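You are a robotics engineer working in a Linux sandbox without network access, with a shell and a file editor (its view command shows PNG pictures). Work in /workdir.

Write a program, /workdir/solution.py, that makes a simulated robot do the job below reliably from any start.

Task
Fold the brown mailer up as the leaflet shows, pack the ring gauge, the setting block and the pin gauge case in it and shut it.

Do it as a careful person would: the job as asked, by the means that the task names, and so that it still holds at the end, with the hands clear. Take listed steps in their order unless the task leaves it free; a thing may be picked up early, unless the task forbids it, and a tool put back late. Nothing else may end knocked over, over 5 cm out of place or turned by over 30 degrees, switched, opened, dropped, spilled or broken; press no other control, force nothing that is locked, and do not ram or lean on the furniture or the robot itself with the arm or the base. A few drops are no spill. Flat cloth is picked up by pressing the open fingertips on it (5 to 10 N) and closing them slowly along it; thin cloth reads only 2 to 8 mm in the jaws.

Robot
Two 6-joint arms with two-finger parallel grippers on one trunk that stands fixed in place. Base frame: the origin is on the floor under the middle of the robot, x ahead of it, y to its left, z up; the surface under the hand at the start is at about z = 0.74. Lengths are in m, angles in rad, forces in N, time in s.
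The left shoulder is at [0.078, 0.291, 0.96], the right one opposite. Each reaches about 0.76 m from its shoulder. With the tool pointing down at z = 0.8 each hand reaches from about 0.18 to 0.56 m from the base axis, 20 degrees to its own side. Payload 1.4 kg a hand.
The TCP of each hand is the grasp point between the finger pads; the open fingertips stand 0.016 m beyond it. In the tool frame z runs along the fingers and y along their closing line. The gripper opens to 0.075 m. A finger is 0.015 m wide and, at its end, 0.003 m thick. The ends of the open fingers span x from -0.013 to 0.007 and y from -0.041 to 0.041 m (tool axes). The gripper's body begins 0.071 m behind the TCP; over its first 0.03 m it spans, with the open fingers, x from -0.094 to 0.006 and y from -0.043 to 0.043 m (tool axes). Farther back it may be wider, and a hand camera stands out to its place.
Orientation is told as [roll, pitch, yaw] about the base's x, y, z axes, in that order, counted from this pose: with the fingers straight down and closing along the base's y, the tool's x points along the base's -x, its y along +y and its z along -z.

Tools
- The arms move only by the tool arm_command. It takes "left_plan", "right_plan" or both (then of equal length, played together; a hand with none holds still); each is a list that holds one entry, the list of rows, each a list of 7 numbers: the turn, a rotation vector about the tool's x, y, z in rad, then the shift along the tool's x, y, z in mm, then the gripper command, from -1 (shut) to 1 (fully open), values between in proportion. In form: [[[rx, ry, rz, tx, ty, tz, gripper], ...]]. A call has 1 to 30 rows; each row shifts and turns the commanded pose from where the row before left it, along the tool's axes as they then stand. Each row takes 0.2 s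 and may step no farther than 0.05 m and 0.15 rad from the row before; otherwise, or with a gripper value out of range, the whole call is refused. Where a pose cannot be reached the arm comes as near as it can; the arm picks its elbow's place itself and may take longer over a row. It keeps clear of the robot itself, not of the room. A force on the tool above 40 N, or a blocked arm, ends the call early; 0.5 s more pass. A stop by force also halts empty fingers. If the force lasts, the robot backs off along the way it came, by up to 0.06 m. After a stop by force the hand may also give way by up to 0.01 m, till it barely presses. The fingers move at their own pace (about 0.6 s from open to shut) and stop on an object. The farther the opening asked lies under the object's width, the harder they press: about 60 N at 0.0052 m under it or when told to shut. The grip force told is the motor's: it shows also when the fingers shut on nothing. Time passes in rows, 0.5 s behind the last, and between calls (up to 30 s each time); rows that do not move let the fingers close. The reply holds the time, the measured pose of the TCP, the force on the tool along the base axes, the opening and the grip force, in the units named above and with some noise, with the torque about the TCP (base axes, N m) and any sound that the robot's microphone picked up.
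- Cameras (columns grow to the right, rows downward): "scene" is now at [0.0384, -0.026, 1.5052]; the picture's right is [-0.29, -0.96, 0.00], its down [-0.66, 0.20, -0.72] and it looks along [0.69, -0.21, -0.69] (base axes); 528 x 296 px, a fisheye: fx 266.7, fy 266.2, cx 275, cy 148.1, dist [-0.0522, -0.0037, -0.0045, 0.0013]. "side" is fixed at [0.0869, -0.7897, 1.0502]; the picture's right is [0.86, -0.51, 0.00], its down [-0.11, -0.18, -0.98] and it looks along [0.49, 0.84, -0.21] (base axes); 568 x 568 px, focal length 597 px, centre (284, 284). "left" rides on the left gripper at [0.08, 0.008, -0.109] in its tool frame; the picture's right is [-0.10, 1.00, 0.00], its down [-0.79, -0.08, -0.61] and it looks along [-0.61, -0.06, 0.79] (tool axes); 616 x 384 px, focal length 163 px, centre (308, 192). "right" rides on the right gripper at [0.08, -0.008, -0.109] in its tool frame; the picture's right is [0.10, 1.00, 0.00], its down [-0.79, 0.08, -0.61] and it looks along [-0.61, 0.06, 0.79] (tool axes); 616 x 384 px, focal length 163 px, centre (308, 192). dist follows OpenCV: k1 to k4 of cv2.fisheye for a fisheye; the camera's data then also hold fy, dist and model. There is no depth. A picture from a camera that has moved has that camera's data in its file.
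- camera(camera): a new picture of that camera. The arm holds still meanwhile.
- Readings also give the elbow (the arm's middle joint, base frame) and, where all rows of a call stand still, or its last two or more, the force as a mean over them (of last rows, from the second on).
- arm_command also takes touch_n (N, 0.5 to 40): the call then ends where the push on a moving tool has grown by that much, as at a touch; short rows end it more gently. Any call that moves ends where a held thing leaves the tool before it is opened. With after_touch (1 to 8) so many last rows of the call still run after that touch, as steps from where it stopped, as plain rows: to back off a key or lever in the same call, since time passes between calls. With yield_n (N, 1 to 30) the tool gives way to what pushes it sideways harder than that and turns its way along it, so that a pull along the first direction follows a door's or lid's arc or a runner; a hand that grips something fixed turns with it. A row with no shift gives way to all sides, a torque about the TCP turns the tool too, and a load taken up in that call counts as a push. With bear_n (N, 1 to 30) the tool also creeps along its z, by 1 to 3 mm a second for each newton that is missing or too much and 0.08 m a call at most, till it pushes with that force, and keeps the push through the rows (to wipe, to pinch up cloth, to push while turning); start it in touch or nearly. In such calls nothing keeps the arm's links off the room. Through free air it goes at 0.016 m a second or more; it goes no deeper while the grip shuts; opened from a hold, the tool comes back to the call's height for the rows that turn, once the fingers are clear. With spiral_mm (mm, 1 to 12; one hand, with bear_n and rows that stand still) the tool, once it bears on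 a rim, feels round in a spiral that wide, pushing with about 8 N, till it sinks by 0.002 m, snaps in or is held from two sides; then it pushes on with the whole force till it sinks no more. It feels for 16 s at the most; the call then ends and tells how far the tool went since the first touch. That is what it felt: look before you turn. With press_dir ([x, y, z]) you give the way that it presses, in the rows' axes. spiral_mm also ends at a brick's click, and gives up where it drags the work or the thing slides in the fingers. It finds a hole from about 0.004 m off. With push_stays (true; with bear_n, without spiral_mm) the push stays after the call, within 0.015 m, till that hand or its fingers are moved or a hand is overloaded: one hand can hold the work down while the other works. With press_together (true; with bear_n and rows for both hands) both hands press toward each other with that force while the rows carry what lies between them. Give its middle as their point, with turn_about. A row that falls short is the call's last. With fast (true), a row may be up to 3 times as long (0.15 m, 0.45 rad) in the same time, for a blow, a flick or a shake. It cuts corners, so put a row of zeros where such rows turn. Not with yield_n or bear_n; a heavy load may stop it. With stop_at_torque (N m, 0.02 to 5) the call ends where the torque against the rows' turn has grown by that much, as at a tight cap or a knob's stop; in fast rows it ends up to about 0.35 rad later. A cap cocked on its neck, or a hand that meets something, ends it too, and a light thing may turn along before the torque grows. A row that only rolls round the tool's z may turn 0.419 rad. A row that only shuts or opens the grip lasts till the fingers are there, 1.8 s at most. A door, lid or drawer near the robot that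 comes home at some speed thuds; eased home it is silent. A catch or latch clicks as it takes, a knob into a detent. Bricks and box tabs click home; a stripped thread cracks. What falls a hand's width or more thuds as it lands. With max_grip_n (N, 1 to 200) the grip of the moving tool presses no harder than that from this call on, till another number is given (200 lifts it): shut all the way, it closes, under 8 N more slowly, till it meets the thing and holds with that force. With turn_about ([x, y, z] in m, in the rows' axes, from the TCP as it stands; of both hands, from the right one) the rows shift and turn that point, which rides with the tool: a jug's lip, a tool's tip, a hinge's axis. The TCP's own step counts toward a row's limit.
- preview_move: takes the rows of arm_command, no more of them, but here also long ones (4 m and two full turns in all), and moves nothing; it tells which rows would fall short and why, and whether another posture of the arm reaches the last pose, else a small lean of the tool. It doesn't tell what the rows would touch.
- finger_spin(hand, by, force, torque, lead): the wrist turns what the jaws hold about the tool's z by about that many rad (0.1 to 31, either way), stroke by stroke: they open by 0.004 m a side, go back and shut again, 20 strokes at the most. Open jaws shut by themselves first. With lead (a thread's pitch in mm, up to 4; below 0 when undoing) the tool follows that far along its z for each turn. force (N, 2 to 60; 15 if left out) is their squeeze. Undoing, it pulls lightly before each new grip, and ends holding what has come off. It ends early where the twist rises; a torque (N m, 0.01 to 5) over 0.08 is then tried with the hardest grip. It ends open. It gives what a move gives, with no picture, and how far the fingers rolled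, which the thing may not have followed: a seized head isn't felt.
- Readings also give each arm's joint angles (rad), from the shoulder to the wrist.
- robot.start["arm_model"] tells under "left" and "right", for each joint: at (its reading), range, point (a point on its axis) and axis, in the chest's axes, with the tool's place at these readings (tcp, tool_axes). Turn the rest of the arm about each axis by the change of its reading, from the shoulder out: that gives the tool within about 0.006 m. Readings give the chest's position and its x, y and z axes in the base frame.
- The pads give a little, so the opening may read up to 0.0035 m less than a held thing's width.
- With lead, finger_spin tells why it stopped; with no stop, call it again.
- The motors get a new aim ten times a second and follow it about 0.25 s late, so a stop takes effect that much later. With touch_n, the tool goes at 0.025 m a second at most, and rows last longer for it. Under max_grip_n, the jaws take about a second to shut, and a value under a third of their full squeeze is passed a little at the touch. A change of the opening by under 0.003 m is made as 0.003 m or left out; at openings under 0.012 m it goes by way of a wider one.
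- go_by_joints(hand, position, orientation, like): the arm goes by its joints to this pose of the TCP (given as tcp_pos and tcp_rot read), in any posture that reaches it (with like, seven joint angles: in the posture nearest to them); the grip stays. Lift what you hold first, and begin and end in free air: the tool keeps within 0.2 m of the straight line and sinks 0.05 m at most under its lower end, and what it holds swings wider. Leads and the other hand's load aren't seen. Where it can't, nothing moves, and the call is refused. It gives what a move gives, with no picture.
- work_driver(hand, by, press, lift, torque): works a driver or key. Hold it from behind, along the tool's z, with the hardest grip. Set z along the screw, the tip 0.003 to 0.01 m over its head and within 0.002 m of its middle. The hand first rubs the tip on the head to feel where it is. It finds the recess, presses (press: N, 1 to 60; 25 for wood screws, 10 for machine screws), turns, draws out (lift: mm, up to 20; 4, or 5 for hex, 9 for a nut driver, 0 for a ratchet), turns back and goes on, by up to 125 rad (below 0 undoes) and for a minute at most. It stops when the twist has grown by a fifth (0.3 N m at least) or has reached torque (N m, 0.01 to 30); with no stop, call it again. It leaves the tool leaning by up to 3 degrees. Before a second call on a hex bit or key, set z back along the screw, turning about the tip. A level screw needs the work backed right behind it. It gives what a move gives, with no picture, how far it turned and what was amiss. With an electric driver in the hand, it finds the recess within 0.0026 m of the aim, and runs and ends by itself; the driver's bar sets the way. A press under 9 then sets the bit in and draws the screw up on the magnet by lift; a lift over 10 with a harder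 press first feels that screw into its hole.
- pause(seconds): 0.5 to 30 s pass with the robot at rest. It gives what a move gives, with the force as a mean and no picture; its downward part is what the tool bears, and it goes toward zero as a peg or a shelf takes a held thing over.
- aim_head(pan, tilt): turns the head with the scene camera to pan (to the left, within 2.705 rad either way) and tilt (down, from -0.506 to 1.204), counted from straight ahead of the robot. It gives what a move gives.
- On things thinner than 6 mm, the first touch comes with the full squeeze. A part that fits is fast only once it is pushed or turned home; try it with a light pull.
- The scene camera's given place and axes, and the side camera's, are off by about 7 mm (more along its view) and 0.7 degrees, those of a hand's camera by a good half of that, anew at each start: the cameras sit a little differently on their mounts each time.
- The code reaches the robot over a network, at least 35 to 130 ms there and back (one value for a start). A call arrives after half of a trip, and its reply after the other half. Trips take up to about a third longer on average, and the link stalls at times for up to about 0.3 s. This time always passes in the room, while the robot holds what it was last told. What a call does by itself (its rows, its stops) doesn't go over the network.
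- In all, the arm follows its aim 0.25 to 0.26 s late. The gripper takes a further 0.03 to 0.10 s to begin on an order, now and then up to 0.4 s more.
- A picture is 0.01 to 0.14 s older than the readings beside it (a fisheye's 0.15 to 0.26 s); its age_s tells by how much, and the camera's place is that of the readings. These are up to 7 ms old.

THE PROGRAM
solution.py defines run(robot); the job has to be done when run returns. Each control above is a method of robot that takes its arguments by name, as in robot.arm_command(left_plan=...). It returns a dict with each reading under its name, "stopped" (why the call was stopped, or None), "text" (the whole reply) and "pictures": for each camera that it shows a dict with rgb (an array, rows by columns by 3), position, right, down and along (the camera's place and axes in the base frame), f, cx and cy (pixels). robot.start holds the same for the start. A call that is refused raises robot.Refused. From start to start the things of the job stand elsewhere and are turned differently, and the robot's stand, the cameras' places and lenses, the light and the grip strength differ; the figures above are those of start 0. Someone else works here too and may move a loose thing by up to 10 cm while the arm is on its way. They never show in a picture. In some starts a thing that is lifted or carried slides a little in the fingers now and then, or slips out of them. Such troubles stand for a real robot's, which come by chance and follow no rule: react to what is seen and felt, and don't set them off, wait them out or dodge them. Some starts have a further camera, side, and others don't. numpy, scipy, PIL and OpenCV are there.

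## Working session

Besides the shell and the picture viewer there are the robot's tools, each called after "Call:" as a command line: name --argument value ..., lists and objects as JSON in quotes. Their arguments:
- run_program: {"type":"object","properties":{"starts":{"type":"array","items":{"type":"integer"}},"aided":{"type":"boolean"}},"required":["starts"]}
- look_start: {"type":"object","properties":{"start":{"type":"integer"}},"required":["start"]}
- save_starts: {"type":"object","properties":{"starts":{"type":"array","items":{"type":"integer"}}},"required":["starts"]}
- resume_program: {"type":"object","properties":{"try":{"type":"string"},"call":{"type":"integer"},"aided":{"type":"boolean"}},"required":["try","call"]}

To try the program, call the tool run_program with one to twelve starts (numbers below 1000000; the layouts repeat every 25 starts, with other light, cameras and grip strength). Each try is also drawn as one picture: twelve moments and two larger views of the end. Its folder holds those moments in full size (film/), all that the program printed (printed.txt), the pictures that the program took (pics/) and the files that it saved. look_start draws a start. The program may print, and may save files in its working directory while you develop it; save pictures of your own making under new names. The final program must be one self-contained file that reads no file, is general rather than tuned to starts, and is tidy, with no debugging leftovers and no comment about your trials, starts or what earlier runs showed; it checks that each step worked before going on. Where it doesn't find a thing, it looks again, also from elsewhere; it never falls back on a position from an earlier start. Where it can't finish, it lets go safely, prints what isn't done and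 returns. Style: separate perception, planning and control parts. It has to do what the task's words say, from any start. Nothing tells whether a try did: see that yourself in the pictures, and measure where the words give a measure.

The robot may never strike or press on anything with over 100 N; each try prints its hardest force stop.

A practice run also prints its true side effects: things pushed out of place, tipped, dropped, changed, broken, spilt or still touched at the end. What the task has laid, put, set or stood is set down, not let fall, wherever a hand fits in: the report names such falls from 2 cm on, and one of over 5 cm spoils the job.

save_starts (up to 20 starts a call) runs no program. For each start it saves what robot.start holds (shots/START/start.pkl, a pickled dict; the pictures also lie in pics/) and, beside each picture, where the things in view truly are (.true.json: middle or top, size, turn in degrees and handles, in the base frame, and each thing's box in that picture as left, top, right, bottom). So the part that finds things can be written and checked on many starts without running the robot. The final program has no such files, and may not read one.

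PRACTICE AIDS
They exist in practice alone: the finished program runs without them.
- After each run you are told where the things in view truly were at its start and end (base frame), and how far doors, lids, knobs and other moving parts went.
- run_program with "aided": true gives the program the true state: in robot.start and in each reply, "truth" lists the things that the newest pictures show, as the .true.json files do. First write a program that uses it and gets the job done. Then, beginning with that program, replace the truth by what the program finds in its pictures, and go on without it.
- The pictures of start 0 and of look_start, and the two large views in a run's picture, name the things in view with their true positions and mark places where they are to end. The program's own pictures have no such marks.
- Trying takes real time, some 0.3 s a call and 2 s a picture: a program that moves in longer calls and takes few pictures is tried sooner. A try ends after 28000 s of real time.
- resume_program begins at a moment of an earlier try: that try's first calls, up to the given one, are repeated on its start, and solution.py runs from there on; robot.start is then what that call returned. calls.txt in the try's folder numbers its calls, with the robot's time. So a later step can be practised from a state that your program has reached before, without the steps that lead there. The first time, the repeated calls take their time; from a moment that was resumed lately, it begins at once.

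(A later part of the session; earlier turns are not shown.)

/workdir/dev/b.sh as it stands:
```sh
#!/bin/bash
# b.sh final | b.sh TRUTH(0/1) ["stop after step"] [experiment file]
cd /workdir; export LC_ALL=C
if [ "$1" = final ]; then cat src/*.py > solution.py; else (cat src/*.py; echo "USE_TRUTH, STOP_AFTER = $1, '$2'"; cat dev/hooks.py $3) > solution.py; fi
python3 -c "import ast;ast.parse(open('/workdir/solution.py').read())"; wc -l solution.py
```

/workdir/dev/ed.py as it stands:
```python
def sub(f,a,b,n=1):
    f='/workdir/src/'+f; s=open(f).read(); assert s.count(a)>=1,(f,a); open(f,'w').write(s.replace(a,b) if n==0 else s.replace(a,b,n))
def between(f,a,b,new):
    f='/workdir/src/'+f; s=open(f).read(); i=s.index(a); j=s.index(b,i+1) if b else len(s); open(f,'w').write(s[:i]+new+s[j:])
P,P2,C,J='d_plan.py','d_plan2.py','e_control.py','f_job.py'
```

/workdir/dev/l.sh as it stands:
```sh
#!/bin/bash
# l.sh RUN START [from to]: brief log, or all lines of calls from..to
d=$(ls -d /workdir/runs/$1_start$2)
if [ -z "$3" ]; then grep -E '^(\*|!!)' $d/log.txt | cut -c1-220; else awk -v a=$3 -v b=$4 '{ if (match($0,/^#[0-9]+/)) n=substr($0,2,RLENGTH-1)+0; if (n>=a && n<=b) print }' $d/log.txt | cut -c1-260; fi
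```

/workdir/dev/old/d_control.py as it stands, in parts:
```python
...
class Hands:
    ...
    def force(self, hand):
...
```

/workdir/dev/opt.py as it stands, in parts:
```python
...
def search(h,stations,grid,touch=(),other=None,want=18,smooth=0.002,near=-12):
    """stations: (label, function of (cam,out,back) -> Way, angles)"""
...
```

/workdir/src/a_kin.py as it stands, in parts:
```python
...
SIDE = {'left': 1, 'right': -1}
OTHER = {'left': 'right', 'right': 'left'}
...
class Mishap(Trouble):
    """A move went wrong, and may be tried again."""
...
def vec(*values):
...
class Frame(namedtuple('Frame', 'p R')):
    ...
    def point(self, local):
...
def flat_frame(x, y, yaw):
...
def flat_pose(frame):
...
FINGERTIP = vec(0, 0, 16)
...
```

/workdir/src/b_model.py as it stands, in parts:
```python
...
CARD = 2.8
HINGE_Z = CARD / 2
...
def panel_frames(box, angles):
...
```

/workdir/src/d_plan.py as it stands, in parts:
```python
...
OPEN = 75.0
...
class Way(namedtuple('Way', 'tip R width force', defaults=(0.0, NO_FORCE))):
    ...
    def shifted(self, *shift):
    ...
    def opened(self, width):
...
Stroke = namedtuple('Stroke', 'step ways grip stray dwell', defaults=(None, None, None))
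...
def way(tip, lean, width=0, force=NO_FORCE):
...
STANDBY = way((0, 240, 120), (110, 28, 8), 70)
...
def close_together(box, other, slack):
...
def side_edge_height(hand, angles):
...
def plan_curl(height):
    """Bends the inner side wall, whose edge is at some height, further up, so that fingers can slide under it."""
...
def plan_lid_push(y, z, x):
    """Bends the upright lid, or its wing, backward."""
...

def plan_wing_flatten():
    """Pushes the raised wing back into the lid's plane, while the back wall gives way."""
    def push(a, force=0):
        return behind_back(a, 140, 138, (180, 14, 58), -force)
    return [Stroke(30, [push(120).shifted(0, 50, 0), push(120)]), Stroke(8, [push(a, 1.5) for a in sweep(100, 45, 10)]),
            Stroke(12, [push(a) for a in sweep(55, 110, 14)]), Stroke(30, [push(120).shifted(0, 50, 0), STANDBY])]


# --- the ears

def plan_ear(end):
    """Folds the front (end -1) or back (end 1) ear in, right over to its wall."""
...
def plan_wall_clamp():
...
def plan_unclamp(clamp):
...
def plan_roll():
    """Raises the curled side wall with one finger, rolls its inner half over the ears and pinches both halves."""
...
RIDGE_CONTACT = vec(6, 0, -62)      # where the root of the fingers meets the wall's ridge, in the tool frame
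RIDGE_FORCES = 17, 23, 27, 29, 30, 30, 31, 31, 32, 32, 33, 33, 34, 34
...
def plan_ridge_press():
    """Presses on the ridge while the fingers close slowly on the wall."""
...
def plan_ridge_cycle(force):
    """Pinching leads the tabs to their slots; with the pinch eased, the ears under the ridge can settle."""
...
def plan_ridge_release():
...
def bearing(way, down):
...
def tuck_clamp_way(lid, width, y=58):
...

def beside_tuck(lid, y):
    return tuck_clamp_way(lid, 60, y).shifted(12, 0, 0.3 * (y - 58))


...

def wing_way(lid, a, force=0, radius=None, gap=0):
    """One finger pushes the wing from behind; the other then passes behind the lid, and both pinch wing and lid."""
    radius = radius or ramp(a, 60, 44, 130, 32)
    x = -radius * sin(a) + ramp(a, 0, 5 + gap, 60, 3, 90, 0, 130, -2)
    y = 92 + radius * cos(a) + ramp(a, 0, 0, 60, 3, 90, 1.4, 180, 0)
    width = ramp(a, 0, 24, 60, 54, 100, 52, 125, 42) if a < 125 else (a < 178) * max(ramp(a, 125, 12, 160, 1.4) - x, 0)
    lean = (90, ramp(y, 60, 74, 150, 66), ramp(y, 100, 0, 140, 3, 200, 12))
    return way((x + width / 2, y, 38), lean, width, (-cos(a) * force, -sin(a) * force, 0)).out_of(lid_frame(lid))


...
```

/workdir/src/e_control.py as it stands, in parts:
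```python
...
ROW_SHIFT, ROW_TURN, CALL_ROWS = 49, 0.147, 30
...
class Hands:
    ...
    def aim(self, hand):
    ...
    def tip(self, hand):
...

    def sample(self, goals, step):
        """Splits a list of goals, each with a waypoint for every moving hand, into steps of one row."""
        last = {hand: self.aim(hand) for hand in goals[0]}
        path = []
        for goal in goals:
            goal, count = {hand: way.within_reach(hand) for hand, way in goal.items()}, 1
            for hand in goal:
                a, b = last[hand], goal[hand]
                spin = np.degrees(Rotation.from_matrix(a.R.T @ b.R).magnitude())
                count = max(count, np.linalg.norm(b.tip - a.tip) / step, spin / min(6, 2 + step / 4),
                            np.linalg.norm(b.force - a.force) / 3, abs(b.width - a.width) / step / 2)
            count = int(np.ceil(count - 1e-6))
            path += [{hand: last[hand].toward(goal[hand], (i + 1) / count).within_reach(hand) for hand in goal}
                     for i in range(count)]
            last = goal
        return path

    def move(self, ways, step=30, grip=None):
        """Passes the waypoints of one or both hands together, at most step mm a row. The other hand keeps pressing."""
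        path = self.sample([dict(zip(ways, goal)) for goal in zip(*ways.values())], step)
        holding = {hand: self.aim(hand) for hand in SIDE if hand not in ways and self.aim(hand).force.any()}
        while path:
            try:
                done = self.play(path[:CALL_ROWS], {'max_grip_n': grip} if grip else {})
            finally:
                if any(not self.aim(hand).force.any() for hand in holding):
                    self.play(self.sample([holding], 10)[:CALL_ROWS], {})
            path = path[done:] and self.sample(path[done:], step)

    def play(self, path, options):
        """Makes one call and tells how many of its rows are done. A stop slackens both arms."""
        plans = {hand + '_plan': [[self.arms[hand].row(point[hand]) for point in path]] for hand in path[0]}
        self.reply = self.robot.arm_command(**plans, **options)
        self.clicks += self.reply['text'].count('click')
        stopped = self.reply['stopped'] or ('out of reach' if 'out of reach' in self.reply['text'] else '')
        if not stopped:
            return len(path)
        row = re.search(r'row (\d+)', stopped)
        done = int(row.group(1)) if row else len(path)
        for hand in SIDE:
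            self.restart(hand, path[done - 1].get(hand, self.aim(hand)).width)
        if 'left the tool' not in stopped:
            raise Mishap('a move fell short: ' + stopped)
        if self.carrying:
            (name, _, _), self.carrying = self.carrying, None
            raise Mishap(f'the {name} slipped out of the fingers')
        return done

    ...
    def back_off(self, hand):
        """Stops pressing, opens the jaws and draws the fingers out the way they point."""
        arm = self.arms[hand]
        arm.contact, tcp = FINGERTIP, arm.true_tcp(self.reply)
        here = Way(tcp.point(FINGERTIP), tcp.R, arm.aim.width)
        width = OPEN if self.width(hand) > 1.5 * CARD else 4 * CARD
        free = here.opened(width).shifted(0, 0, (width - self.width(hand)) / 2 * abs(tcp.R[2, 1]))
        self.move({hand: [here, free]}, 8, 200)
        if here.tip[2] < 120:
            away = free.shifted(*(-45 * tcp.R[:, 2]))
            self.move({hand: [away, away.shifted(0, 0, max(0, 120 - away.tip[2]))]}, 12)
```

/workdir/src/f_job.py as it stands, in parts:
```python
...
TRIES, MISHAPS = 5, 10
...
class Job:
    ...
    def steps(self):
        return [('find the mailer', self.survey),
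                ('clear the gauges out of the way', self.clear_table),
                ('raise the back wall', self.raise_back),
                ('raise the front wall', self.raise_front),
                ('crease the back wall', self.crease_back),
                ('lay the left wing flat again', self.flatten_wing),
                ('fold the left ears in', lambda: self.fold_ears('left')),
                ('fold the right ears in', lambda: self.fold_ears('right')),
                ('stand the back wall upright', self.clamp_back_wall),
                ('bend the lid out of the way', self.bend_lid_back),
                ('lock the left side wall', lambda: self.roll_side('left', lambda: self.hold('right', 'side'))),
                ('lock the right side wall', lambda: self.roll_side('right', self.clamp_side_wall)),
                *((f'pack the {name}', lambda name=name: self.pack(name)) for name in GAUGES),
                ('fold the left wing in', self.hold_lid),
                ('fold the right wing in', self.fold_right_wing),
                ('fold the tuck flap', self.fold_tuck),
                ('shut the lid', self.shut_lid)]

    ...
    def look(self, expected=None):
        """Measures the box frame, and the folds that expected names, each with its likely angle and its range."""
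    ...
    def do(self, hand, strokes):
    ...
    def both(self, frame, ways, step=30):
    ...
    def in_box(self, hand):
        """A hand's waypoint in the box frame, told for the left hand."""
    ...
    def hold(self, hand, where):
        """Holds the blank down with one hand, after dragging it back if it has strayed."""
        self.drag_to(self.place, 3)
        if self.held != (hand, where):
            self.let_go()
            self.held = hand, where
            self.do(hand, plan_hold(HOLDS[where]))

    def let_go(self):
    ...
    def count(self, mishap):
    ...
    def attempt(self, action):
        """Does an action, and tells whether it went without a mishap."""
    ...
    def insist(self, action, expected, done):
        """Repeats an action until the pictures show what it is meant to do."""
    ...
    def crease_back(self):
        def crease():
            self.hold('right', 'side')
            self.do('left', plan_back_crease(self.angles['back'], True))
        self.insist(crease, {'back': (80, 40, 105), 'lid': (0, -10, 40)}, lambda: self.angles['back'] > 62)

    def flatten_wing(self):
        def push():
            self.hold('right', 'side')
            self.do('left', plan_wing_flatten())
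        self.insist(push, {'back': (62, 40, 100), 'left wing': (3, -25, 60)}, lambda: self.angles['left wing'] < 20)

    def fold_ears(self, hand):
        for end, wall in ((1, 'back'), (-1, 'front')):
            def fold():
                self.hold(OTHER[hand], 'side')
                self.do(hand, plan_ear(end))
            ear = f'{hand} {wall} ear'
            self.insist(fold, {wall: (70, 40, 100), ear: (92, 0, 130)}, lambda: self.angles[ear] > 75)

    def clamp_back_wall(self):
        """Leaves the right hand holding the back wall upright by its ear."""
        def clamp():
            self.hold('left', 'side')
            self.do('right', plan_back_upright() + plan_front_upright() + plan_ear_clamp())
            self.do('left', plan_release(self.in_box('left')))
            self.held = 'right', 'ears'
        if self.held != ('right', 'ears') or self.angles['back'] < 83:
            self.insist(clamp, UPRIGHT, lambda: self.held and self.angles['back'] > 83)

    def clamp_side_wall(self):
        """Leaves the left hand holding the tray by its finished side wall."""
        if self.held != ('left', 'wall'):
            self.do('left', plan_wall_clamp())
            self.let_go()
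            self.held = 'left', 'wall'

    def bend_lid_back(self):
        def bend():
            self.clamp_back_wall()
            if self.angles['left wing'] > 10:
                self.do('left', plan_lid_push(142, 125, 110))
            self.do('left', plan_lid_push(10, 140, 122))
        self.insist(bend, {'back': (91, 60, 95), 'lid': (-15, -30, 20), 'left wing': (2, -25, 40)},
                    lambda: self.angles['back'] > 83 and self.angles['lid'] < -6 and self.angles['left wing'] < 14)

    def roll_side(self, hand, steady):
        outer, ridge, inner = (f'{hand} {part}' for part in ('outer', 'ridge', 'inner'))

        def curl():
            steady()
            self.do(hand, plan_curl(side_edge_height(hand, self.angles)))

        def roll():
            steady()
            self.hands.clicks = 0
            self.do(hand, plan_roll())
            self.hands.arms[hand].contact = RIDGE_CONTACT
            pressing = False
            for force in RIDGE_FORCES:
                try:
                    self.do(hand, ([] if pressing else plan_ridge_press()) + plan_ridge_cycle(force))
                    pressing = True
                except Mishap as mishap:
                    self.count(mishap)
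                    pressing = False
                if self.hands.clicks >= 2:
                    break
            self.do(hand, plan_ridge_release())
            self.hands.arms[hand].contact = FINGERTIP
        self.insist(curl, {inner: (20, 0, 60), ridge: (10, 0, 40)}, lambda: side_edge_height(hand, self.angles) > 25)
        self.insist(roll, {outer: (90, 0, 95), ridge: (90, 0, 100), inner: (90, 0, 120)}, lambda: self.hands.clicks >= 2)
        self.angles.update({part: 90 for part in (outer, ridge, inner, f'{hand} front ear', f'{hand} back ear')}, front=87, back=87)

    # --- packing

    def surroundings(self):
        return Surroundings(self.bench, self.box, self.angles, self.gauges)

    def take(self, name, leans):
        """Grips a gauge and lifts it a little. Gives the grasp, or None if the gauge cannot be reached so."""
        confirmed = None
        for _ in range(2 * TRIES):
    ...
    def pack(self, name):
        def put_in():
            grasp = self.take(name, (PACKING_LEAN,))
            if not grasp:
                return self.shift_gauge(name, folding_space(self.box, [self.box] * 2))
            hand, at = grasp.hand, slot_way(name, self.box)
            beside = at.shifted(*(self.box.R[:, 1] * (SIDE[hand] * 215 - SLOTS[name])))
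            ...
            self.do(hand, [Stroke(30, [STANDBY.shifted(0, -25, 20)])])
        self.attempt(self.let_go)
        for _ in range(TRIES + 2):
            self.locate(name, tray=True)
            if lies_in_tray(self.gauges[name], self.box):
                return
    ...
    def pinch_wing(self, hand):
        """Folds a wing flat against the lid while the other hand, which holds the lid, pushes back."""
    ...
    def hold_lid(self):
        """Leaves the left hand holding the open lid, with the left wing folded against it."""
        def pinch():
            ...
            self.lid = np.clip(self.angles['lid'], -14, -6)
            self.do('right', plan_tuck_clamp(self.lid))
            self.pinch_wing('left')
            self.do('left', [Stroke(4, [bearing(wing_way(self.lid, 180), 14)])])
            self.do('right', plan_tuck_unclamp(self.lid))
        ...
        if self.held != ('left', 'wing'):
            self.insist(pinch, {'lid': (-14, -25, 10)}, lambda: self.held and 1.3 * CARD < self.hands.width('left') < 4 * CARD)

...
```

```bash
cd /workdir; cat src/c_see2.py; dev/l.sh 117 42 205 300
```

```text
# ----------------------------------------------------------------------------------------------------------------
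# Perception: the bench and the gauges
# ----------------------------------------------------------------------------------------------------------------

class Bench(namedtuple('Bench', 'near far right left')):
    """The free part of the table, up to the leaflet that leans at the middle of its far end."""

    def area(self):
        """Where the middle of a gauge may lie."""
        return self.near + 10, self.far + 80, self.right + 20, self.left - 20

    def leaflet(self):
        return flat_frame(self.far, (self.left + self.right) / 2, 0), LEAFLET


def find_bench(picture, blank):
    grid = table_grid(100, 1000, -850, 750, 4)
    tint, _, shown = picture.from_above(grid)
    green = (cv2.GaussianBlur(tint, (0, 0), 1.5) - GREY_TINT) @ (TABLE_TINT - GREY_TINT) / 0.0065
    card = blank_distance(blank.local(grid)) < 10
    free = cv2.morphologyEx((shown & (green > 0.6) | card).astype(np.uint8), cv2.MORPH_OPEN, np.ones((3, 3)))
    labels = cv2.connectedComponents(free)[1]
    free = labels == np.median(labels[card])
    x, y = np.ma.array(grid[..., 0], mask=~free), grid[0, :, 1]
    ends = x.max(0).filled(np.inf)
    far = np.percentile(ends[np.abs(y - blank.p[1]) < 300], 20)
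    middle = np.median(y[(np.abs(ends - far) < 40) & (np.abs(y - blank.p[1]) < 350)])
    return Bench(np.median(x.min(0).compressed()), far, middle - TABLE_WIDTH / 2, middle + TABLE_WIDTH / 2)


class Window:
    """A grid of a picture's pixels around some points, against which drawn solids are scored: by the evidence of
    the pixels that they cover, and by the contrast along their outlines."""

    def __init__(self, picture, points, stride, evidence):
        self.picture, size = picture, np.array(picture.light.shape[::-1])
        pixels = picture.project(points)
        low = np.clip(pixels.min(0), 0, size - 8 * stride).astype(int)
        high = np.clip(pixels.max(0), low + 8 * stride, size).astype(int)
        pixels = np.stack(np.meshgrid(*(np.arange(a, b, stride) for a, b in zip(low, high))), -1)
        self.shape = pixels.shape[:2]
        self.rays = np.ascontiguousarray(picture.rays(pixels).reshape(-1, 3).T, np.float32)
        clear = (picture.robot_nearness(self.rays) == 0).reshape(self.shape)
        at = pixels[..., 1], pixels[..., 0]
        self.evidence = (clear * evidence(picture.tint[at], picture.light[at])).ravel()
        self.clear = clear.ravel()
        self.contrast = []
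        for dx, dy in ((1, 0), (0, 1)):
            slope = np.abs(cv2.Sobel(picture.light, cv2.CV_32F, dx, dy)) / 8
            slope = cv2.dilate(slope, np.ones((1 + dy * (stride - 1), 1 + dx * (stride - 1)), np.uint8))
            both = np.s_[:self.shape[0] - dy, :self.shape[1] - dx], np.s_[dy:, dx:]
            slope = picture.sample(slope, (pixels[both[0]] + pixels[both[1]]) / 2)
            self.contrast.append(clear[both[0]] * clear[both[1]] * (2 * np.tanh(slope / 0.05) - 0.7))

    def draw(self, parts, under=None):
        """Adds solids to a drawing, which holds the nearness and the number of the part that each ray meets."""
        nearness, labels = under or (np.zeros(self.rays.shape[1], np.float32), np.zeros(self.rays.shape[1], np.int8))
        for label, (frame, solid) in enumerate(parts, labels.max() + 1):
            new = self.picture.nearness(frame, solid, self.rays)
            labels, nearness = np.where(new > nearness, np.int8(label), labels), np.maximum(new, nearness)
        return nearness, labels

    def score(self, drawing):
        labels = drawing[1].reshape(self.shape)
        outlines = labels[:, 1:] != labels[:, :-1], labels[1:] != labels[:-1]
        return self.evidence @ (drawing[1] > 0) + sum(c[on].sum() for c, on in zip(self.contrast, outlines))


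def climb(score, values, steps, halvings):
    """Raises a score by changing one value at a time, in ever smaller steps."""
    best = score(values)
    for size in 0.5 ** np.arange(halvings):
        for step in np.tile(np.diag(steps)[np.array(steps) > 0] * size, (2, 1)):
            for sign in (1, -1):
                before = best
                while (trial := score(values + sign * step)) > best:
                    values, best = values + sign * step, trial
                if best > before:
                    break
    return values


def gauge_evidence(name, tint, shade, in_tray):
    """How much a colour, and a brightness counted from its surroundings, speak for a gauge: from 0 to 1."""
    redness = tint @ [0.645, -0.765]                    # 0 on card and on the table, 0.07 on grey
    coloured = np.clip((redness - 0.14) / 0.12, 0, 1)
    if name == 'pin gauge case':
        return coloured * (tint[..., 0] > -0.1)
    if in_tray:
        plain = (0.04 - tint.sum(-1)) / 0.12
    elif name == 'setting block':
        plain = -shade / 0.7
    else:
        plain = np.max([redness / 0.05, shade / 0.4, np.minimum(-shade, 0.5)], 0)
    return np.clip(plain, 0, 1) * (1 - coloured)


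def find_gauge(picture, name, area, least, in_tray=False):
    """The frame of a gauge that lies within an area (x0, x1, y0, y1), or None."""
    gauge, floor = GAUGES[name], CARD * in_tray
    grid = table_grid(area[0] - 40, area[1] + 40, area[2] - 40, area[3] + 40, 4, floor + 0.7 * GAUGE_HEIGHT)
    tint, light, shown = picture.from_above(grid)
    around = cv2.medianBlur((np.where(shown, light, np.median(light)) * 40).astype(np.uint8), 41) / 40
    within = (grid[..., :2] >= [area[0], area[2]]).all(-1) & (grid[..., :2] <= [area[1], area[3]]).all(-1)
    evidence = gauge_evidence(name, tint, light - around, in_tray) * shown
    yaws = np.arange(0, 180, 15) if gauge.length > gauge.width else [0]
    score, pose = best_match(evidence, grid, footprint(gauge.solid.distance, 72, 16), yaws, within)
    if score < least:
        return None

    def placed(pose):
        return Frame(vec(*pose[:2], floor), turn(2, pose[2]))
    window = Window(picture, placed(pose).point(HALO), 1,
                    lambda tint, light: gauge_evidence(name, tint, light - np.median(light), in_tray) - 0.45)
    pose = climb(lambda pose: window.score(window.draw([(placed(pose), gauge.solid)])), pose, [4, 4, 8 * (len(yaws) > 1)], 4)
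    covered = window.draw([(placed(pose), gauge.solid)])[1] > 0
    return placed(pose) if covered.any() and window.clear[covered].mean() > 0.6 else None
#206 | r9 (-10 -187 12) e(-5 2 -2) F(0 0 2) w64
#207 | r7 (-10 -187 7) e(-7 0 -2) F(0 -2 22) w64   >> Ri=1
#208 | l12 (-104 -47 93) e(1 0 -1) F(0 4 0) w42
#209 | l5 (-104 -47 43) e(-1 2 -4) F(1 -1 0) w42
#210 | l23 (4 -43 48) e(-6 -3 -3) F(-7 2 2) w50   >> F=134 Lo=0 Rt=-1 Rfe=0 box=(376 -3 1)
#211 | l12 (12 -44 37) e(-8 -2 0) F(-3 -1 10) w50 a(-1 3 0)   >> F=144 Lfe=-15 Rfe=-15
#213 | l13 (-80 -47 58) e(-1 0 -2) F(3 -3 -1) w40   >> F=82 Lfe=-6 Rfe=-6 box=(377 -3 1)
#214 | l14 (0 240 120) e(0 1 -2) F(-3 -1 -1) w70
* look #217 4s box (377 -3 1) err(0 3 0) F=79/82?
* == crease the back wall (resume at 217; 571 s real)
#218 | l15 (174 205 85) e(-1 -1 -1) F(-2 0 0) w0
#219 | l9 (174 70 85) e(-1 0 -2) F(3 1 0) w0   >> Lw=40
#220 | l30 (13 30 159) e(-5 0 -4) F(4 0 0) w0   >> B=110 Lid=3 Lw=37
#221 | l7 (-31 30 138) e(-3 0 -4) F(2 1 -2) w0   >> Lid=4
#222 | l24 (24 20 44) e(-15 -3 10) F(-5 2 10) w0 a(0 3 0)   >> B=140 Lid=2 Rbe=-6 Lbe=-6 Lw=35
#223 | l14 (18 20 38) e(-16 -3 8) F(-3 2 8) w0 a(-1 3 0)   >> F=78 B=147 Lid=-1 Rbe=-27 Lbe=-27 Lw=25
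#225 | l2 (21 20 41) e(-16 -2 7) F(-4 2 6) w0 a(0 4 0)   >> B=146 Rbe=-26 Lbe=-26 Lw=27
#226 | l13 (-36 20 122) e(-6 2 -6) F(4 -2 -1) w0   >> B=134 Lid=2 Rbe=-13 Lw=29 box=(375 -2 1)
#227 | l18 (127 60 132) e(2 0 -2) F(-3 0 1) w0   >> B=87 Lbe=-13
#228 | l20 (0 240 120) e(1 -2 -2) F(3 1 -1) w70
* look #231 4s box (375 -2 1) err(0 3 0) B=86/87? Lid=1/2? Lbe=0/-13 Lw=39/29 Rbe=0/-13
* == fold the left ears in (resume at 231; 670 s real)
#232 | l19 (107 195 16) e(-2 -2 -3) F(0 0 2) w0
#233 | l4 (107 144 16) e(-3 -1 -4) F(2 0 1) w0
#234 | l30 (24 95 33) e(-1 -2 0) F(1 2 -3) w0   >> Ro=1 Lbe=97 Lw=43 box=(375 -2 1)t1
#235 | l30 (56 58 26) e(1 7 -7) F(-4 4 1) w0   >> F=54 B=82 Lfe=-7 Lo=20 Lt=6 Ro=3 Rt=0 Ri=0 Lbe=60 Rfe=-2 box=(422 -9 -12)t3
#236 | l1 (61 56 25) e(2 9 -7) F(-4 2 2) w0   >> F=55 B=81 Lt=7 Ro=2 Rfe=-3 box=(423 -9 -13)t2
#237 | l17 (31 127 29) e(2 0 -1) F(-1 0 2) w0   >> F=67 Lfe=-6 Lo=3 Lt=0 Ro=0 Ri=1 box=(422 -8 -12)
#238 | l3 (3 162 42) e(2 -1 -1) F(2 -2 -3) w0   >> F=66 Lfe=-8
#239 | l11 (0 240 120) e(1 -1 1) F(0 1 -3) w70   >> F=68 Lfe=-6
* look #242 3s box (422 -8 -12) err(3 5 -1) F=79/68 B=82/81? Lbe=62/60? Rbe=0/-13
#243 | r10 (-12 -192 57) e(1 5 4) F(0 -1 -2) w64   >> Ri=0 Lw=46
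#244 | r9 (0 -240 120) e(-1 -1 0) F(1 0 0) w70
* look #245 3s box (422 -8 -12) err(2 2 0) F=79/68? Rbe=0/-13
#246 | l11 (0 135 10) e(0 -2 -3) F(2 -1 2) w0 | r11 (0 -135 10) e(-4 -2 -1) F(0 0 1) w0   >> Lo=0 Lw=45 box=(422 -8 -13)
#247 | l2 (0 135 5) e(0 -1 1) F(-1 0 10) w0 | r2 (0 -135 5) e(-7 -4 -1) F(-1 -1 9) w0
#248 | l7 (-30 133 5) e(9 0 1) F(6 -1 4) w0 | r7 (-8 -137 5) e(-4 -3 0) F(3 0 5) w0   >> box=(415 -7 -11)
* look #249 3s box (415 -7 -11) err(3 0 0) F=79/68? Rbe=0/-13
#250 | l7 (-51 134 5) e(6 0 0) F(5 0 4) w0 | r7 (-13 -135 5) e(-4 -3 0) F(3 -1 5) w0   >> box=(400 -5 -8)
* look #251 2s box (400 -5 -8) err(4 3 0) F=79/68? Rbe=0/-13
#252 | l7 (-58 131 5) e(6 1 0) F(4 -1 4) w0 | r7 (-12 -138 5) e(-3 -3 0) F(3 -1 5) w0   >> box=(388 -4 -5)
* look #253 1s box (388 -4 -5) err(3 1 0) F=79/68? Rbe=0/-13
#254 | l6 (-66 133 5) e(6 1 0) F(3 0 4) w0 | r6 (-12 -135 5) e(-2 -3 0) F(3 0 5) w0   >> box=(376 -3 -2)
* look #255 2s box (376 -3 -2) err(4 2 0) F=79/68? Rbe=0/-13
#256 | l11 (-42 136 95) e(3 4 0) F(2 0 -2) w0 | r11 (-11 -138 95) e(2 -1 1) F(0 0 -3) w0   >> Lo=3
#257 | l6 (-10 242 120) e(2 -1 1) F(-2 -1 -2) w70 | r6 (1 -238 120) e(-4 -2 -1) F(4 0 0) w69
* look #258 1s box (376 -3 -2) err(4 2 0) F=79/68? Rbe=0/-13
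#259 | r8 (-10 -187 12) e(-4 1 -3) F(0 -1 1) w67
#260 | r7 (-10 -187 7) e(-6 -1 -2) F(-2 -2 21) w67
#261 | l19 (107 195 16) e(-2 -2 -5) F(-1 1 2) w0   >> Ri=1
#262 | l4 (107 144 16) e(12 26 -10) F(1 11 2) w0 a(3 -1 4)   >> Lo=2 Rt=-1 box=(380 -4 -3)
#263 | l30 (24 95 33) e(-2 0 -3) F(2 2 -1) w0   >> B=79 Lo=4 Lt=-2 Li=4 Lbe=99 box=(359 -9 3)
#264 | l30 (56 58 26) e(30 38 3) F(0 11 5) w0 a(3 -4 9)   >> B=70 Lbe=100 Lw=101 box=(373 -12 -1)
#265 | l1 (61 56 25) e(29 39 3) F(-2 12 4) w0 a(4 -4 9)   >> B=65 Rbe=-10 Lbe=102 Lw=59
#266 | l17 (31 127 29) e(4 -2 0) F(-2 -1 0) w0   >> Lbe=60 Lw=46 box=(365 -10 1)
#267 | l3 (3 162 42) e(0 -1 -4) F(1 -2 -2) w0
#268 | l11 (0 240 120) e(4 -1 -2) F(1 0 -1) w70
* look #271 4s box (365 -10 1) err(5 4 1) F=79/68? B=87/65? Lbe=106/60 Rbe=0/-10
#272 | l26 (-107 195 16) e(-2 -1 -4) F(0 2 2) w0
#273 | l4 (-107 144 16) e(-4 -1 -5) F(1 2 1) w0   >> F=69
#274 | l30 (-24 96 33) e(5 -5 3) F(1 2 -2) w0   >> F=82 Lfe=103 Lo=3 Lt=-1
#275 | l30 (-35 72 32) e(-4 1 -5) F(-2 4 2) w0   >> F=79 Lfe=133 Lo=4 Ro=4 Rfe=-5 box=(365 -10 1)t5
#276 | l11 (-61 56 25) e(-3 3 -5) F(-2 2 1) w0   >> F=75 B=80 Lfe=172 Ro=0 box=(365 -10 1)
#277 | l21 (-31 127 29) e(-1 0 -4) F(2 0 -1) w0   >> Lfe=91 Lw=55
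#278 | l3 (-3 162 42) e(0 -1 -6) F(-3 0 1) w0
#279 | l7 (0 240 120) e(3 -1 -2) F(1 0 -3) w70
* look #282 4s box (365 -10 1) err(5 6 0) F=68/75? Lfe=68/91? Lbe=106/60 Lw=39/55 Rbe=0/-10
#283 | l26 (-107 195 16) e(-3 -1 -7) F(1 1 2) w0
#284 | l4 (-107 144 16) e(-3 -1 -6) F(0 1 -1) w0
#285 | l30 (-24 96 33) e(2 -6 2) F(1 0 -2) w0   >> Lfe=102 box=(365 -9 1)
#286 | l30 (-35 72 32) e(-6 -3 -5) F(-3 2 1) w0   >> B=74 Lfe=135
#287 | l11 (-61 56 25) e(-4 1 -5) F(-2 2 2) w0   >> F=74 Lfe=172
#288 | l21 (-31 127 29) e(-2 0 -4) F(2 0 -2) w0   >> Lfe=96 Lw=59
#289 | l3 (-3 162 42) e(1 -2 -4) F(-4 0 1) w0
#290 | l7 (0 240 120) e(3 -2 0) F(2 0 -1) w70
* look #293 4s box (365 -9 1) err(5 5 0) F=68/74? B=87/74? Lfe=117/96? Lbe=106/60 Lw=39/59 Rbe=0/-10
* == fold the right ears in (resume at 293; 985 s real)
#294 | r10 (-10 -183 57) e(2 2 3) F(0 0 -2) w67   >> Rt=0 Ri=0 box=(365 -7 1)
#295 | r6 (0 -240 120) e(0 0 2) F(-1 1 -2) w69
* look #296 2s box (365 -7 1) err(5 3 0) B=87/74? Lfe=117/96? Lbe=106/60 Lw=39/59 Rbe=0/-10
#297 | l9 (-10 187 12) e(0 -1 -5) F(0 0 3) w64   >> Lo=0 Lt=-2 Li=3
#298 | l7 (-10 187 7) e(-1 0 -3) F(0 4 24) w64   >> Li=2
#299 | r19 (107 -195 16) e(-3 2 -3) F(0 -1 2) w0
#300 | r4 (107 -144 16) e(-5 1 -4) F(0 -1 0) w0
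```

```bash
cd /workdir; PYTHONPATH=dev python3 - <<'EOF'
from ed import *
# wing fallback
between(P, "def plan_wing_flatten():", "# --- the ears", "")
between(J, "    def flatten_wing(self):", "    def clamp_back_wall(self):", '''    def fold_ears(self, hand):
        for end, wall in ((1, 'back'), (-1, 'front')):
            def fold():
                self.hold(OTHER[hand], 'side')
                self.do(hand, plan_ear(end))
            ear = f'{hand} {wall} ear'
            if self.angles[ear] < 75:
                self.insist(fold, {wall: (70, 40, 100), ear: (92, 0, 130)}, lambda: self.angles[ear] > 75)

    def fold_all_ears(self):
        """A left wing that stands high is in the hand's way; it can be bent back only once the back wall is held."""
        if self.angles['left wing'] > 23:
            self.fold_ears('right')
            self.bend_lid_back()
        for hand in SIDE:
            self.fold_ears(hand)

''')
sub(J, """                ('lay the left wing flat again', self.flatten_wing),
                ('fold the left ears in', lambda: self.fold_ears('left')),
                ('fold the right ears in', lambda: self.fold_ears('right')),
""", """                ('fold the ears in', self.fold_all_ears),
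""")
sub(J, """        self.insist(crease, {'back': (80, 40, 105), 'lid': (0, -10, 40)}, lambda: self.angles['back'] > 62)
""", """        self.insist(crease, {'back': (80, 40, 105), 'lid': (0, -10, 40), 'left wing': (19, 0, 60)}, lambda: self.angles['back'] > 62)
""")
sub(J, """            self.do('left', plan_lid_push(10, 140, 122))
""", """            if self.angles['lid'] > -10:
                self.do('left', plan_lid_push(10, 140, 122))
""")
# tuck clamp
between(P, "def beside_tuck(lid, y):", "def wing_way(", '''def beside_tuck(lid, y, x):
    clamp = tuck_clamp_way(lid, OPEN, y)
    return clamp.shifted(x - clamp.tip[0], 0, 0.3 * (y - 58))


def plan_tuck_clamp(lid, angles):
    """Takes the flat tuck flap where the angles show it, and draws the lid to an angle."""
    x = panel_frames(flat_frame(0, 0, 0), angles)['tuck'].point(vec(298, 0, HINGE_Z))[0]
    shut = tuck_clamp_way(lid, 0)
    return [Stroke(30, [way((40, 260, 220), (120, 40, 15), OPEN), beside_tuck(lid, 130, x)]), Stroke(12, [beside_tuck(lid, 58, x)]),
            Stroke(4, [shut, shut, bearing(shut, 10)])]


def plan_tuck_unclamp(lid):
    shut = tuck_clamp_way(lid, 0)
    clear = beside_tuck(lid, 130, shut.tip[0] + 12)
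    return [Stroke(8, [shut, shut.opened(30)]), Stroke(15, [clear, clear.shifted(-15, 60, -20)])]


''')
sub(J, """            self.do('right', plan_tuck_clamp(self.lid))
            self.pinch_wing('left')
""", """            self.do('right', plan_tuck_clamp(self.lid, self.angles))
            self.hands.confirm_card('right', 1)
            self.look({'lid': (self.lid, -25, 10), 'tuck': (14, -10, 30)})
            self.pinch_wing('left')
            self.hands.confirm_card('left', 2)
""")
sub(J, """lambda: self.held and 1.3 * CARD < self.hands.width('left') < 4 * CARD)""", """lambda: self.held)""")
sub(C, """    def sample(self, goals, step):""", """    def confirm_card(self, hand, layers):
        if not (layers - 0.7) * CARD < self.width(hand) < (layers + 2) * CARD:
            raise Mishap('the fingers missed the card')

    def sample(self, goals, step):""")
sub(C, """        if here.tip[2] < 120:
""", """        if here.tip[2] < 120 or pinching:
""")
sub(C, """        width = OPEN if self.width(hand) > 1.5 * CARD else 4 * CARD
""", """        pinching = arm.aim.width < 1 < self.width(hand)
        width = OPEN if self.width(hand) > 1.5 * CARD else 4 * CARD
""")
# small shortfalls
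sub(C, """        if 'left the tool' not in stopped:
            raise Mishap('a move fell short: ' + stopped)
        if self.carrying:
""", """        short = re.search(r'short by ([\\d.]+) m and ([\\d.]+) rad', self.reply['text'])
        if short and float(short.group(1)) < 0.0065 and float(short.group(2)) < 0.06:
            return done
        if 'left the tool' not in stopped:
            raise Mishap('a move fell short: ' + stopped)
        if self.carrying:
""")
sub(C, """        stopped = self.reply['stopped'] or ('out of reach' if 'out of reach' in self.reply['text'] else '')
""", """        unreached = re.search(r'out of reach.*', self.reply['text'])
        stopped = self.reply['stopped'] or unreached and unreached.group()
""")
sub(C, """        while path:
            try:
                done = self.play(path[:CALL_ROWS], {'max_grip_n': grip} if grip else {})
            finally:
                if any(not self.aim(hand).force.any() for hand in holding):
                    self.play(self.sample([holding], 10)[:CALL_ROWS], {})
            path = path[done:] and self.sample(path[done:], step)
""", """        for _ in range(len(path) // CALL_ROWS + 12):
            try:
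                done = self.play(path[:CALL_ROWS], {'max_grip_n': grip} if grip else {})
            finally:
                if any(not self.aim(hand).force.any() for hand in holding):
                    self.play(self.sample([holding], 10)[:CALL_ROWS], {})
            if done == len(path):
                return
            path = self.sample(path[done:], step)
        raise Mishap('the hand is held up')
""")
EOF
grep -n "short by" -h runs/*/log.txt | sed -E 's/.*\["?//' | sed -E 's/[0-9]+/N/g' | sort | uniq -c | sort -rn | head; sed -n 85,135p src/e_control.py
```

```text
    112 left hand out of reach, approached as far as the arm can: row N (row N: the arm would meet the robot's body; short by N.N m and N.N rad)"]
     97 'right hand out of reach, approached as far as the arm can: row N (row N: joint N at its end (N is at the shoulder); short by N.N m and N.N']
     27 left hand out of reach, approached as far as the arm can: row N (row N: the arm would meet the robot's body; short by N.N m and N.N rad)", 'right hand out of reach, approached as far as the arm can: row N (row N: joint N at its end (N is at the shoulder); short by N.N m and N.N']
     10 'left hand out of reach, approached as far as the arm can: row N (row N: joint N at its end (N is at the shoulder); short by N.N m and N.N']
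      8 'right hand out of reach, approached as far as the arm can: row N (row N: joint N at its end (N is at the shoulder); short by N.N m and N.N', 'hardest press of base, trunk or arm so far: N N']
      7 right hand out of reach, approached as far as the arm can: row N (row N: the arm would meet the robot's body; short by N.N m and N.N rad"]
      7 'right hand out of reach, approached as far as the arm can: row N (row N: joint N at its end (N is at the shoulder); short by N.N m and N.N', 'the left forearm leant on something, up to N N', 'stopped in row N (left hand): the arm was blocked; the commanded pose is now the measured one']
      3 right hand out of reach, approached as far as the arm can: row N (row N: the arm would meet the robot's body; short by N.N m and N.N rad", 'stops so far: N, the hardest at N N']
      2 right hand out of reach, approached as far as the arm can: row N (row N: the arm would meet the robot's body; short by N.N m and N.N r"]
      2 'right hand out of reach, approached as far as the arm can: row N (row N: joint N at its end (N is at the shoulder); short by N.N m and N.N', 'the left forearm leant on something, up to N N', 'hardest press of base, trunk or arm so far: N N', 'stopped in row N (left hand): the arm was blocked; the commanded pose is now the measured one']
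            goal, count = {hand: way.within_reach(hand) for hand, way in goal.items()}, 1
            for hand in goal:
                a, b = last[hand], goal[hand]
                spin = np.degrees(Rotation.from_matrix(a.R.T @ b.R).magnitude())
                count = max(count, np.linalg.norm(b.tip - a.tip) / step, spin / min(6, 2 + step / 4),
                            np.linalg.norm(b.force - a.force) / 3, abs(b.width - a.width) / step / 2)
            count = int(np.ceil(count - 1e-6))
            path += [{hand: last[hand].toward(goal[hand], (i + 1) / count).within_reach(hand) for hand in goal}
                     for i in range(count)]
            last = goal
        return path

    def move(self, ways, step=30, grip=None):
        """Passes the waypoints of one or both hands together, at most step mm a row. The other hand keeps pressing."""
        path = self.sample([dict(zip(ways, goal)) for goal in zip(*ways.values())], step)
        holding = {hand: self.aim(hand) for hand in SIDE if hand not in ways and self.aim(hand).force.any()}
        for _ in range(len(path) // CALL_ROWS + 12):
            try:
                done = self.play(path[:CALL_ROWS], {'max_grip_n': grip} if grip else {})
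            finally:
                if any(not self.aim(hand).force.any() for hand in holding):
                    self.play(self.sample([holding], 10)[:CALL_ROWS], {})
            if done == len(path):
                return
            path = self.sample(path[done:], step)
        raise Mishap('the hand is held up')

    def play(self, path, options):
        """Makes one call and tells how many of its rows are done. A stop slackens both arms."""
        plans = {hand + '_plan': [[self.arms[hand].row(point[hand]) for point in path]] for hand in path[0]}
        self.reply = self.robot.arm_command(**plans, **options)
        self.clicks += self.reply['text'].count('click')
        unreached = re.search(r'out of reach.*', self.reply['text'])
        stopped = self.reply['stopped'] or unreached and unreached.group()
        if not stopped:
            return len(path)
        row = re.search(r'row (\d+)', stopped)
        done = int(row.group(1)) if row else len(path)
        for hand in SIDE:
            self.restart(hand, path[done - 1].get(hand, self.aim(hand)).width)
        short = re.search(r'short by ([\d.]+) m and ([\d.]+) rad', self.reply['text'])
        if short and float(short.group(1)) < 0.0065 and float(short.group(2)) < 0.06:
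            return done
        if 'left the tool' not in stopped:
            raise Mishap('a move fell short: ' + stopped)
        if self.carrying:
            (name, _, _), self.carrying = self.carrying, None
            raise Mishap(f'the {name} slipped out of the fingers')
        return done

    def restart(self, hand, width):
```

```bash
cd /workdir; PYTHONPATH=dev python3 - <<'EOF'
from ed import *
sub(C, """rad', self.reply['text'])
        if short""", """rad', stopped)
        if short""")
between(J, "    def roll_side(self, hand, steady):", "    # --- packing", '''    def press_ridge(self, hand):
        """Presses a rolled side wall down, harder each time, until both of its tabs have clicked."""
        self.hands.arms[hand].contact = RIDGE_CONTACT
        pressing = False
        for force in RIDGE_FORCES:
            try:
                self.do(hand, ([] if pressing else plan_ridge_press()) + plan_ridge_cycle(force))
                pressing = True
            except Mishap as mishap:
                self.count(mishap)
                pressing = False
            if self.hands.clicks >= 2:
                break
        self.do(hand, plan_ridge_release())
        self.hands.arms[hand].contact = FINGERTIP

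    def roll_side(self, hand, steady):
        outer, ridge, inner = (f'{hand} {part}' for part in ('outer', 'ridge', 'inner'))

        def curl():
            steady()
            self.do(hand, plan_curl(side_edge_height(hand, self.angles)))

        def roll():
            steady()
            self.hands.clicks = 0
            self.do(hand, plan_roll())
            self.press_ridge(hand)
        self.insist(curl, {inner: (20, 0, 60), ridge: (10, 0, 40)}, lambda: side_edge_height(hand, self.angles) > 25)
        self.insist(roll, {outer: (90, 0, 95), ridge: (90, 0, 100), inner: (90, 0, 120)}, lambda: self.hands.clicks >= 2)
        self.angles.update({part: 90 for part in (outer, ridge, inner, f'{hand} front ear', f'{hand} back ear')}, front=87, back=87)

    def seat_left_wall(self):
        """The wall that was locked first goes further down once the other one holds the ears square."""
        def press():
            self.clamp_side_wall()
            self.held = None
            self.do('left', plan_unclamp(self.in_box('left'))[:1])
            self.press_ridge('left')
        self.attempt(press)
        self.look()

''')
sub(J, """                *((f'pack the""", """                ('press the left side wall home', self.seat_left_wall),
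                *((f'pack the""")
EOF
cat > /tmp/x_seat.py <<'EOF'

def experiment(job):
    job.step_name = 'x'
    job.seat_left_wall()
EOF
grep -n "first = \[n for" dev/hooks.py | head -2
dev/b.sh 0 "press the left side wall home"
```

```text
115:            if found: job.restore(found[-1]); first = [n for n, _ in job.steps()].index(found[-1]['done']) + 1; say('* restored', f, first); break
2102 solution.py
```

Call:
resume_program --try "117_start56" --call 323 --aided true

```text
start 56: the program ran to its end; ended at 756 s after 10 calls; force stops 0; side effects: none; picture: runs/120_start56/film.png
truly, at the start (base frame, m): brown mailer middle [0.417, 0.023, 0.741], turned -103.0 degrees; ring gauge middle [0.493, 0.34, 0.748], turned 89.0 degrees; brown mailer inside top [0.421, 0.022, 0.743], turned -103.0 degrees; setting block middle [0.592, 0.166, 0.748], turned -156.0 degrees; pin gauge case middle [0.382, -0.516, 0.748], turned 33.0 degrees; brown mailer right front ear middle [0.293, -0.079, 0.741], turned to 0.0 degrees (shut 90.0, open 0.0); brown mailer right outer wall middle [0.385, -0.113, 0.742], turned to 0.0 degrees (shut 90.0, open 0.0); brown mailer right wall top middle [0.375, -0.152, 0.742], turned to 0.0 degrees (shut 90.0, open 0.0); brown mailer right inner wall middle [0.366, -0.19, 0.742], turned to 0.0 degrees (shut 90.0, open 0.0); brown mailer left front ear middle [0.352, 0.169, 0.741], turned to -0.0 degrees (shut 90.0, open 0.0); brown mailer front wall middle [0.322, 0.045, 0.741], turned to 0.0 degrees (shut 90.0, open 0.0); brown mailer right back ear middle [0.482, -0.124, 0.742], turned to 0.0 degrees (shut 90.0, open 0.0); brown mailer left outer wall middle [0.449, 0.159, 0.741], turned to 0.0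 degrees (shut 90.0, open 0.0); brown mailer left wall top middle [0.459, 0.198, 0.741], turned to 0.0 degrees (shut 90.0, open 0.0); brown mailer left inner wall middle [0.468, 0.236, 0.741], turned to 0.0 degrees (shut 90.0, open 0.0); brown mailer back wall middle [0.513, 0.0, 0.742], turned to 0.0 degrees (shut 90.0, open 0.0)
truly, at the end (base frame, m): brown mailer middle [0.386, 0.021, 0.742], turned -85.0 degrees; ring gauge middle [0.493, 0.34, 0.748], turned 89.0 degrees; brown mailer inside top [0.39, 0.022, 0.743], turned -85.0 degrees; setting block middle [0.59, 0.336, 0.748], turned -177.0 degrees; pin gauge case middle [0.382, -0.516, 0.748], turned 33.0 degrees; brown mailer left lid wing middle [0.456, 0.148, 0.871], turned to 2.3 degrees (shut 90.0, open 0.0); brown mailer left wall top middle [0.377, 0.121, 0.814], turned to 94.8 degrees (shut 90.0, open 0.0); brown mailer left outer wall middle [0.377, 0.124, 0.778], turned to 89.7 degrees (shut 90.0, open 0.0); brown mailer left back ear middle [0.411, 0.124, 0.777], turned to 89.6 degrees (shut 90.0, open 0.0); brown mailer left inner wall middle [0.377, 0.118, 0.778], turned to 85.5 degrees (shut 90.0, open 0.0); brown mailer right wall top middle [0.395, -0.078, 0.814], turned to 93.3 degrees (shut 90.0, open 0.0); brown mailer right lid wing middle [0.479, -0.09, 0.871], turned to -0.3 degrees (shut 90.0, open 0.0); brown mailer left front ear middle [0.343, 0.118, 0.777], turned to 89.6 degrees (shut 90.0, open 0.0); brown mailer right outer wall middle [0.395, -0.082, 0.778], turned to 89.6 degrees (shut 90.0, open 0.0); brown mailer right front ear middle [0.361, -0.081, 0.777], turned to 89.6 degrees (shut 90.0, open 0.0); brown mailer right inner wall middle [0.394, -0.075, 0.778], turned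 to 86.1 degrees (shut 90.0, open 0.0)
truly, parts that move: brown mailer right front ear turns from 90 (shut) to 0 (open) degrees: 0 at the start, -17.6 to 172 on the way, 89.6 at the end; brown mailer right outer wall turns from 90 (shut) to 0 (open) degrees: 0 at the start, -3.6 to 90.3 on the way, 89.6 at the end; brown mailer right wall top turns from 90 (shut) to 0 (open) degrees: 0 at the start, -0.8 to 99.8 on the way, 93.3 at the end; brown mailer right inner wall turns from 90 (shut) to 0 (open) degrees: 0 at the start, 0 to 109 on the way, 86.1 at the end; brown mailer left front ear turns from 90 (shut) to 0 (open) degrees: -0 at the start, -17.6 to 172 on the way, 89.6 at the end; brown mailer front wall turns from 90 (shut) to 0 (open) degrees: 0 at the start, 0 to 144.2 on the way, 89.4 at the end; brown mailer right back ear turns from 90 (shut) to 0 (open) degrees: 0 at the start, -25.3 to 172 on the way, 89.5 at the end; brown mailer left outer wall turns from 90 (shut) to 0 (open) degrees: 0 at the start, -0.3 to 90.3 on the way, 89.7 at the end
DONE
```

```bash
cd /workdir; cat runs/120_start56/log.txt | cut -c1-200; dev/b.sh 0 "fold the left wing in"
```

```text
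* restored /workdir/runs/117_start56/marks.pkl 10
* == press the left side wall home (resume at 323; 0 s real)
#324 | l8 (1 95 28) e(-2 6 -5) F(1 -1 -1) w34   >> Lt=80
#325 | l10 (38 110 28) e(-1 4 -4) F(0 0 2) w36
#326 | l8 (38 110 17) e(-2 4 -2) F(-2 0 16) w36   >> Lt=84 Li=96 box=(384 9 0)
#327 | l15 (38 110 17) e(-1 -4 -4) F(-3 0 15) w9 a(-3 0 1)   >> Lt=89 Li=91 Lid=-19 box=(388 10 2)
#328 | l7 (38 110 17) e(-1 -3 -4) F(-4 0 20) w9 a(-3 0 1)
#329 | l17 (38 110 17) e(-1 -1 -4) F(-1 -1 19) w16   >> Lt=95 Li=86 box=(388 11 2)t3
#330 | l7 (38 110 30) e(-2 8 -2) F(-1 1 -3) w40   >> box=(383 27 2)
#331 | l11 (-20 98 105) e(-3 4 -3) F(0 -1 -1) w40   >> box=(380 22 4)
#332 | l16 (0 240 120) e(-1 2 -2) F(-3 0 -1) w70
* look #333 2s box (380 22 4) err(-2 -2 1)
* PRINT DONE
* end 333 F=89 B=89 Lfe=90 Lo=90 Lt=95 Li=86 Rfe=90 Rbe=90 Ro=90 Rt=93 Ri=86 Lbe=90 Rw=-0 Lid=-19 Lw=2 T=-0
2102 solution.py
```

```bash
cd /workdir; PYTHONPATH=dev python3 - <<'EOF'
from ed import *
between(J, "    def clamp_side_wall(self):", "    def bend_lid_back(self):", '''    def clamp_side_wall(self, hand):
        """Leaves a hand holding the tray by its finished side wall."""
        if self.held != (hand, 'wall'):
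            self.do(hand, plan_wall_clamp())
            self.let_go()
            self.held = hand, 'wall'

    def put_tray_back(self):
        """Draws a tray that has strayed back to its place, by the side wall that is farther from the robot."""
        def drag():
            hand = 'left' if flat_pose(self.box)[2] < 0 else 'right'
            self.clamp_side_wall(hand)
            free = self.in_box(hand).pressing(0, 0, 0)
            self.do(hand, [Stroke(6, [free])])
            self.box = self.place
            self.do(hand, [Stroke(6, [free] * 2)])
            self.let_go()
        if not close_together(self.box, self.place, 4):
            self.insist(drag, {}, lambda: close_together(self.box, self.place, 4))

''')
sub(J, """self.roll_side('right', self.clamp_side_wall)""", """self.roll_side('right', lambda: self.clamp_side_wall('left'))""")
sub(J, """            self.clamp_side_wall()
            self.held = None
            self.do('left', plan_unclamp(self.in_box('left'))[:1])
            self.press_ridge('left')
        self.attempt(press)
        self.look()
""", """            self.clamp_side_wall('left')
            self.do('right', plan_wall_clamp())
            self.held = 'right', 'wall'
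            self.do('left', plan_unclamp(self.in_box('left'))[:1])
            self.press_ridge('left')
        self.attempt(press)
""")
sub(J, """        self.attempt(self.let_go)
        for _ in range(TRIES + 2):
""", """        self.attempt(self.let_go)
        self.put_tray_back()
        for _ in range(TRIES + 2):
""")
sub(J, """            self.let_go()
            self.both(self.box, [STANDBY])
""", """            self.let_go()
            self.put_tray_back()
            self.both(self.box, [STANDBY])
""")
EOF
cat > /tmp/x_tray.py <<'EOF'

def experiment(job):
    job.look()
    home = job.place
    job.place = flat_frame(350, 10, 24)
    job.put_tray_back()
    job.place = home
    job.hold_lid()
EOF
dev/b.sh 0 "" /tmp/x_tray.py
```

```text
2125 solution.py
```

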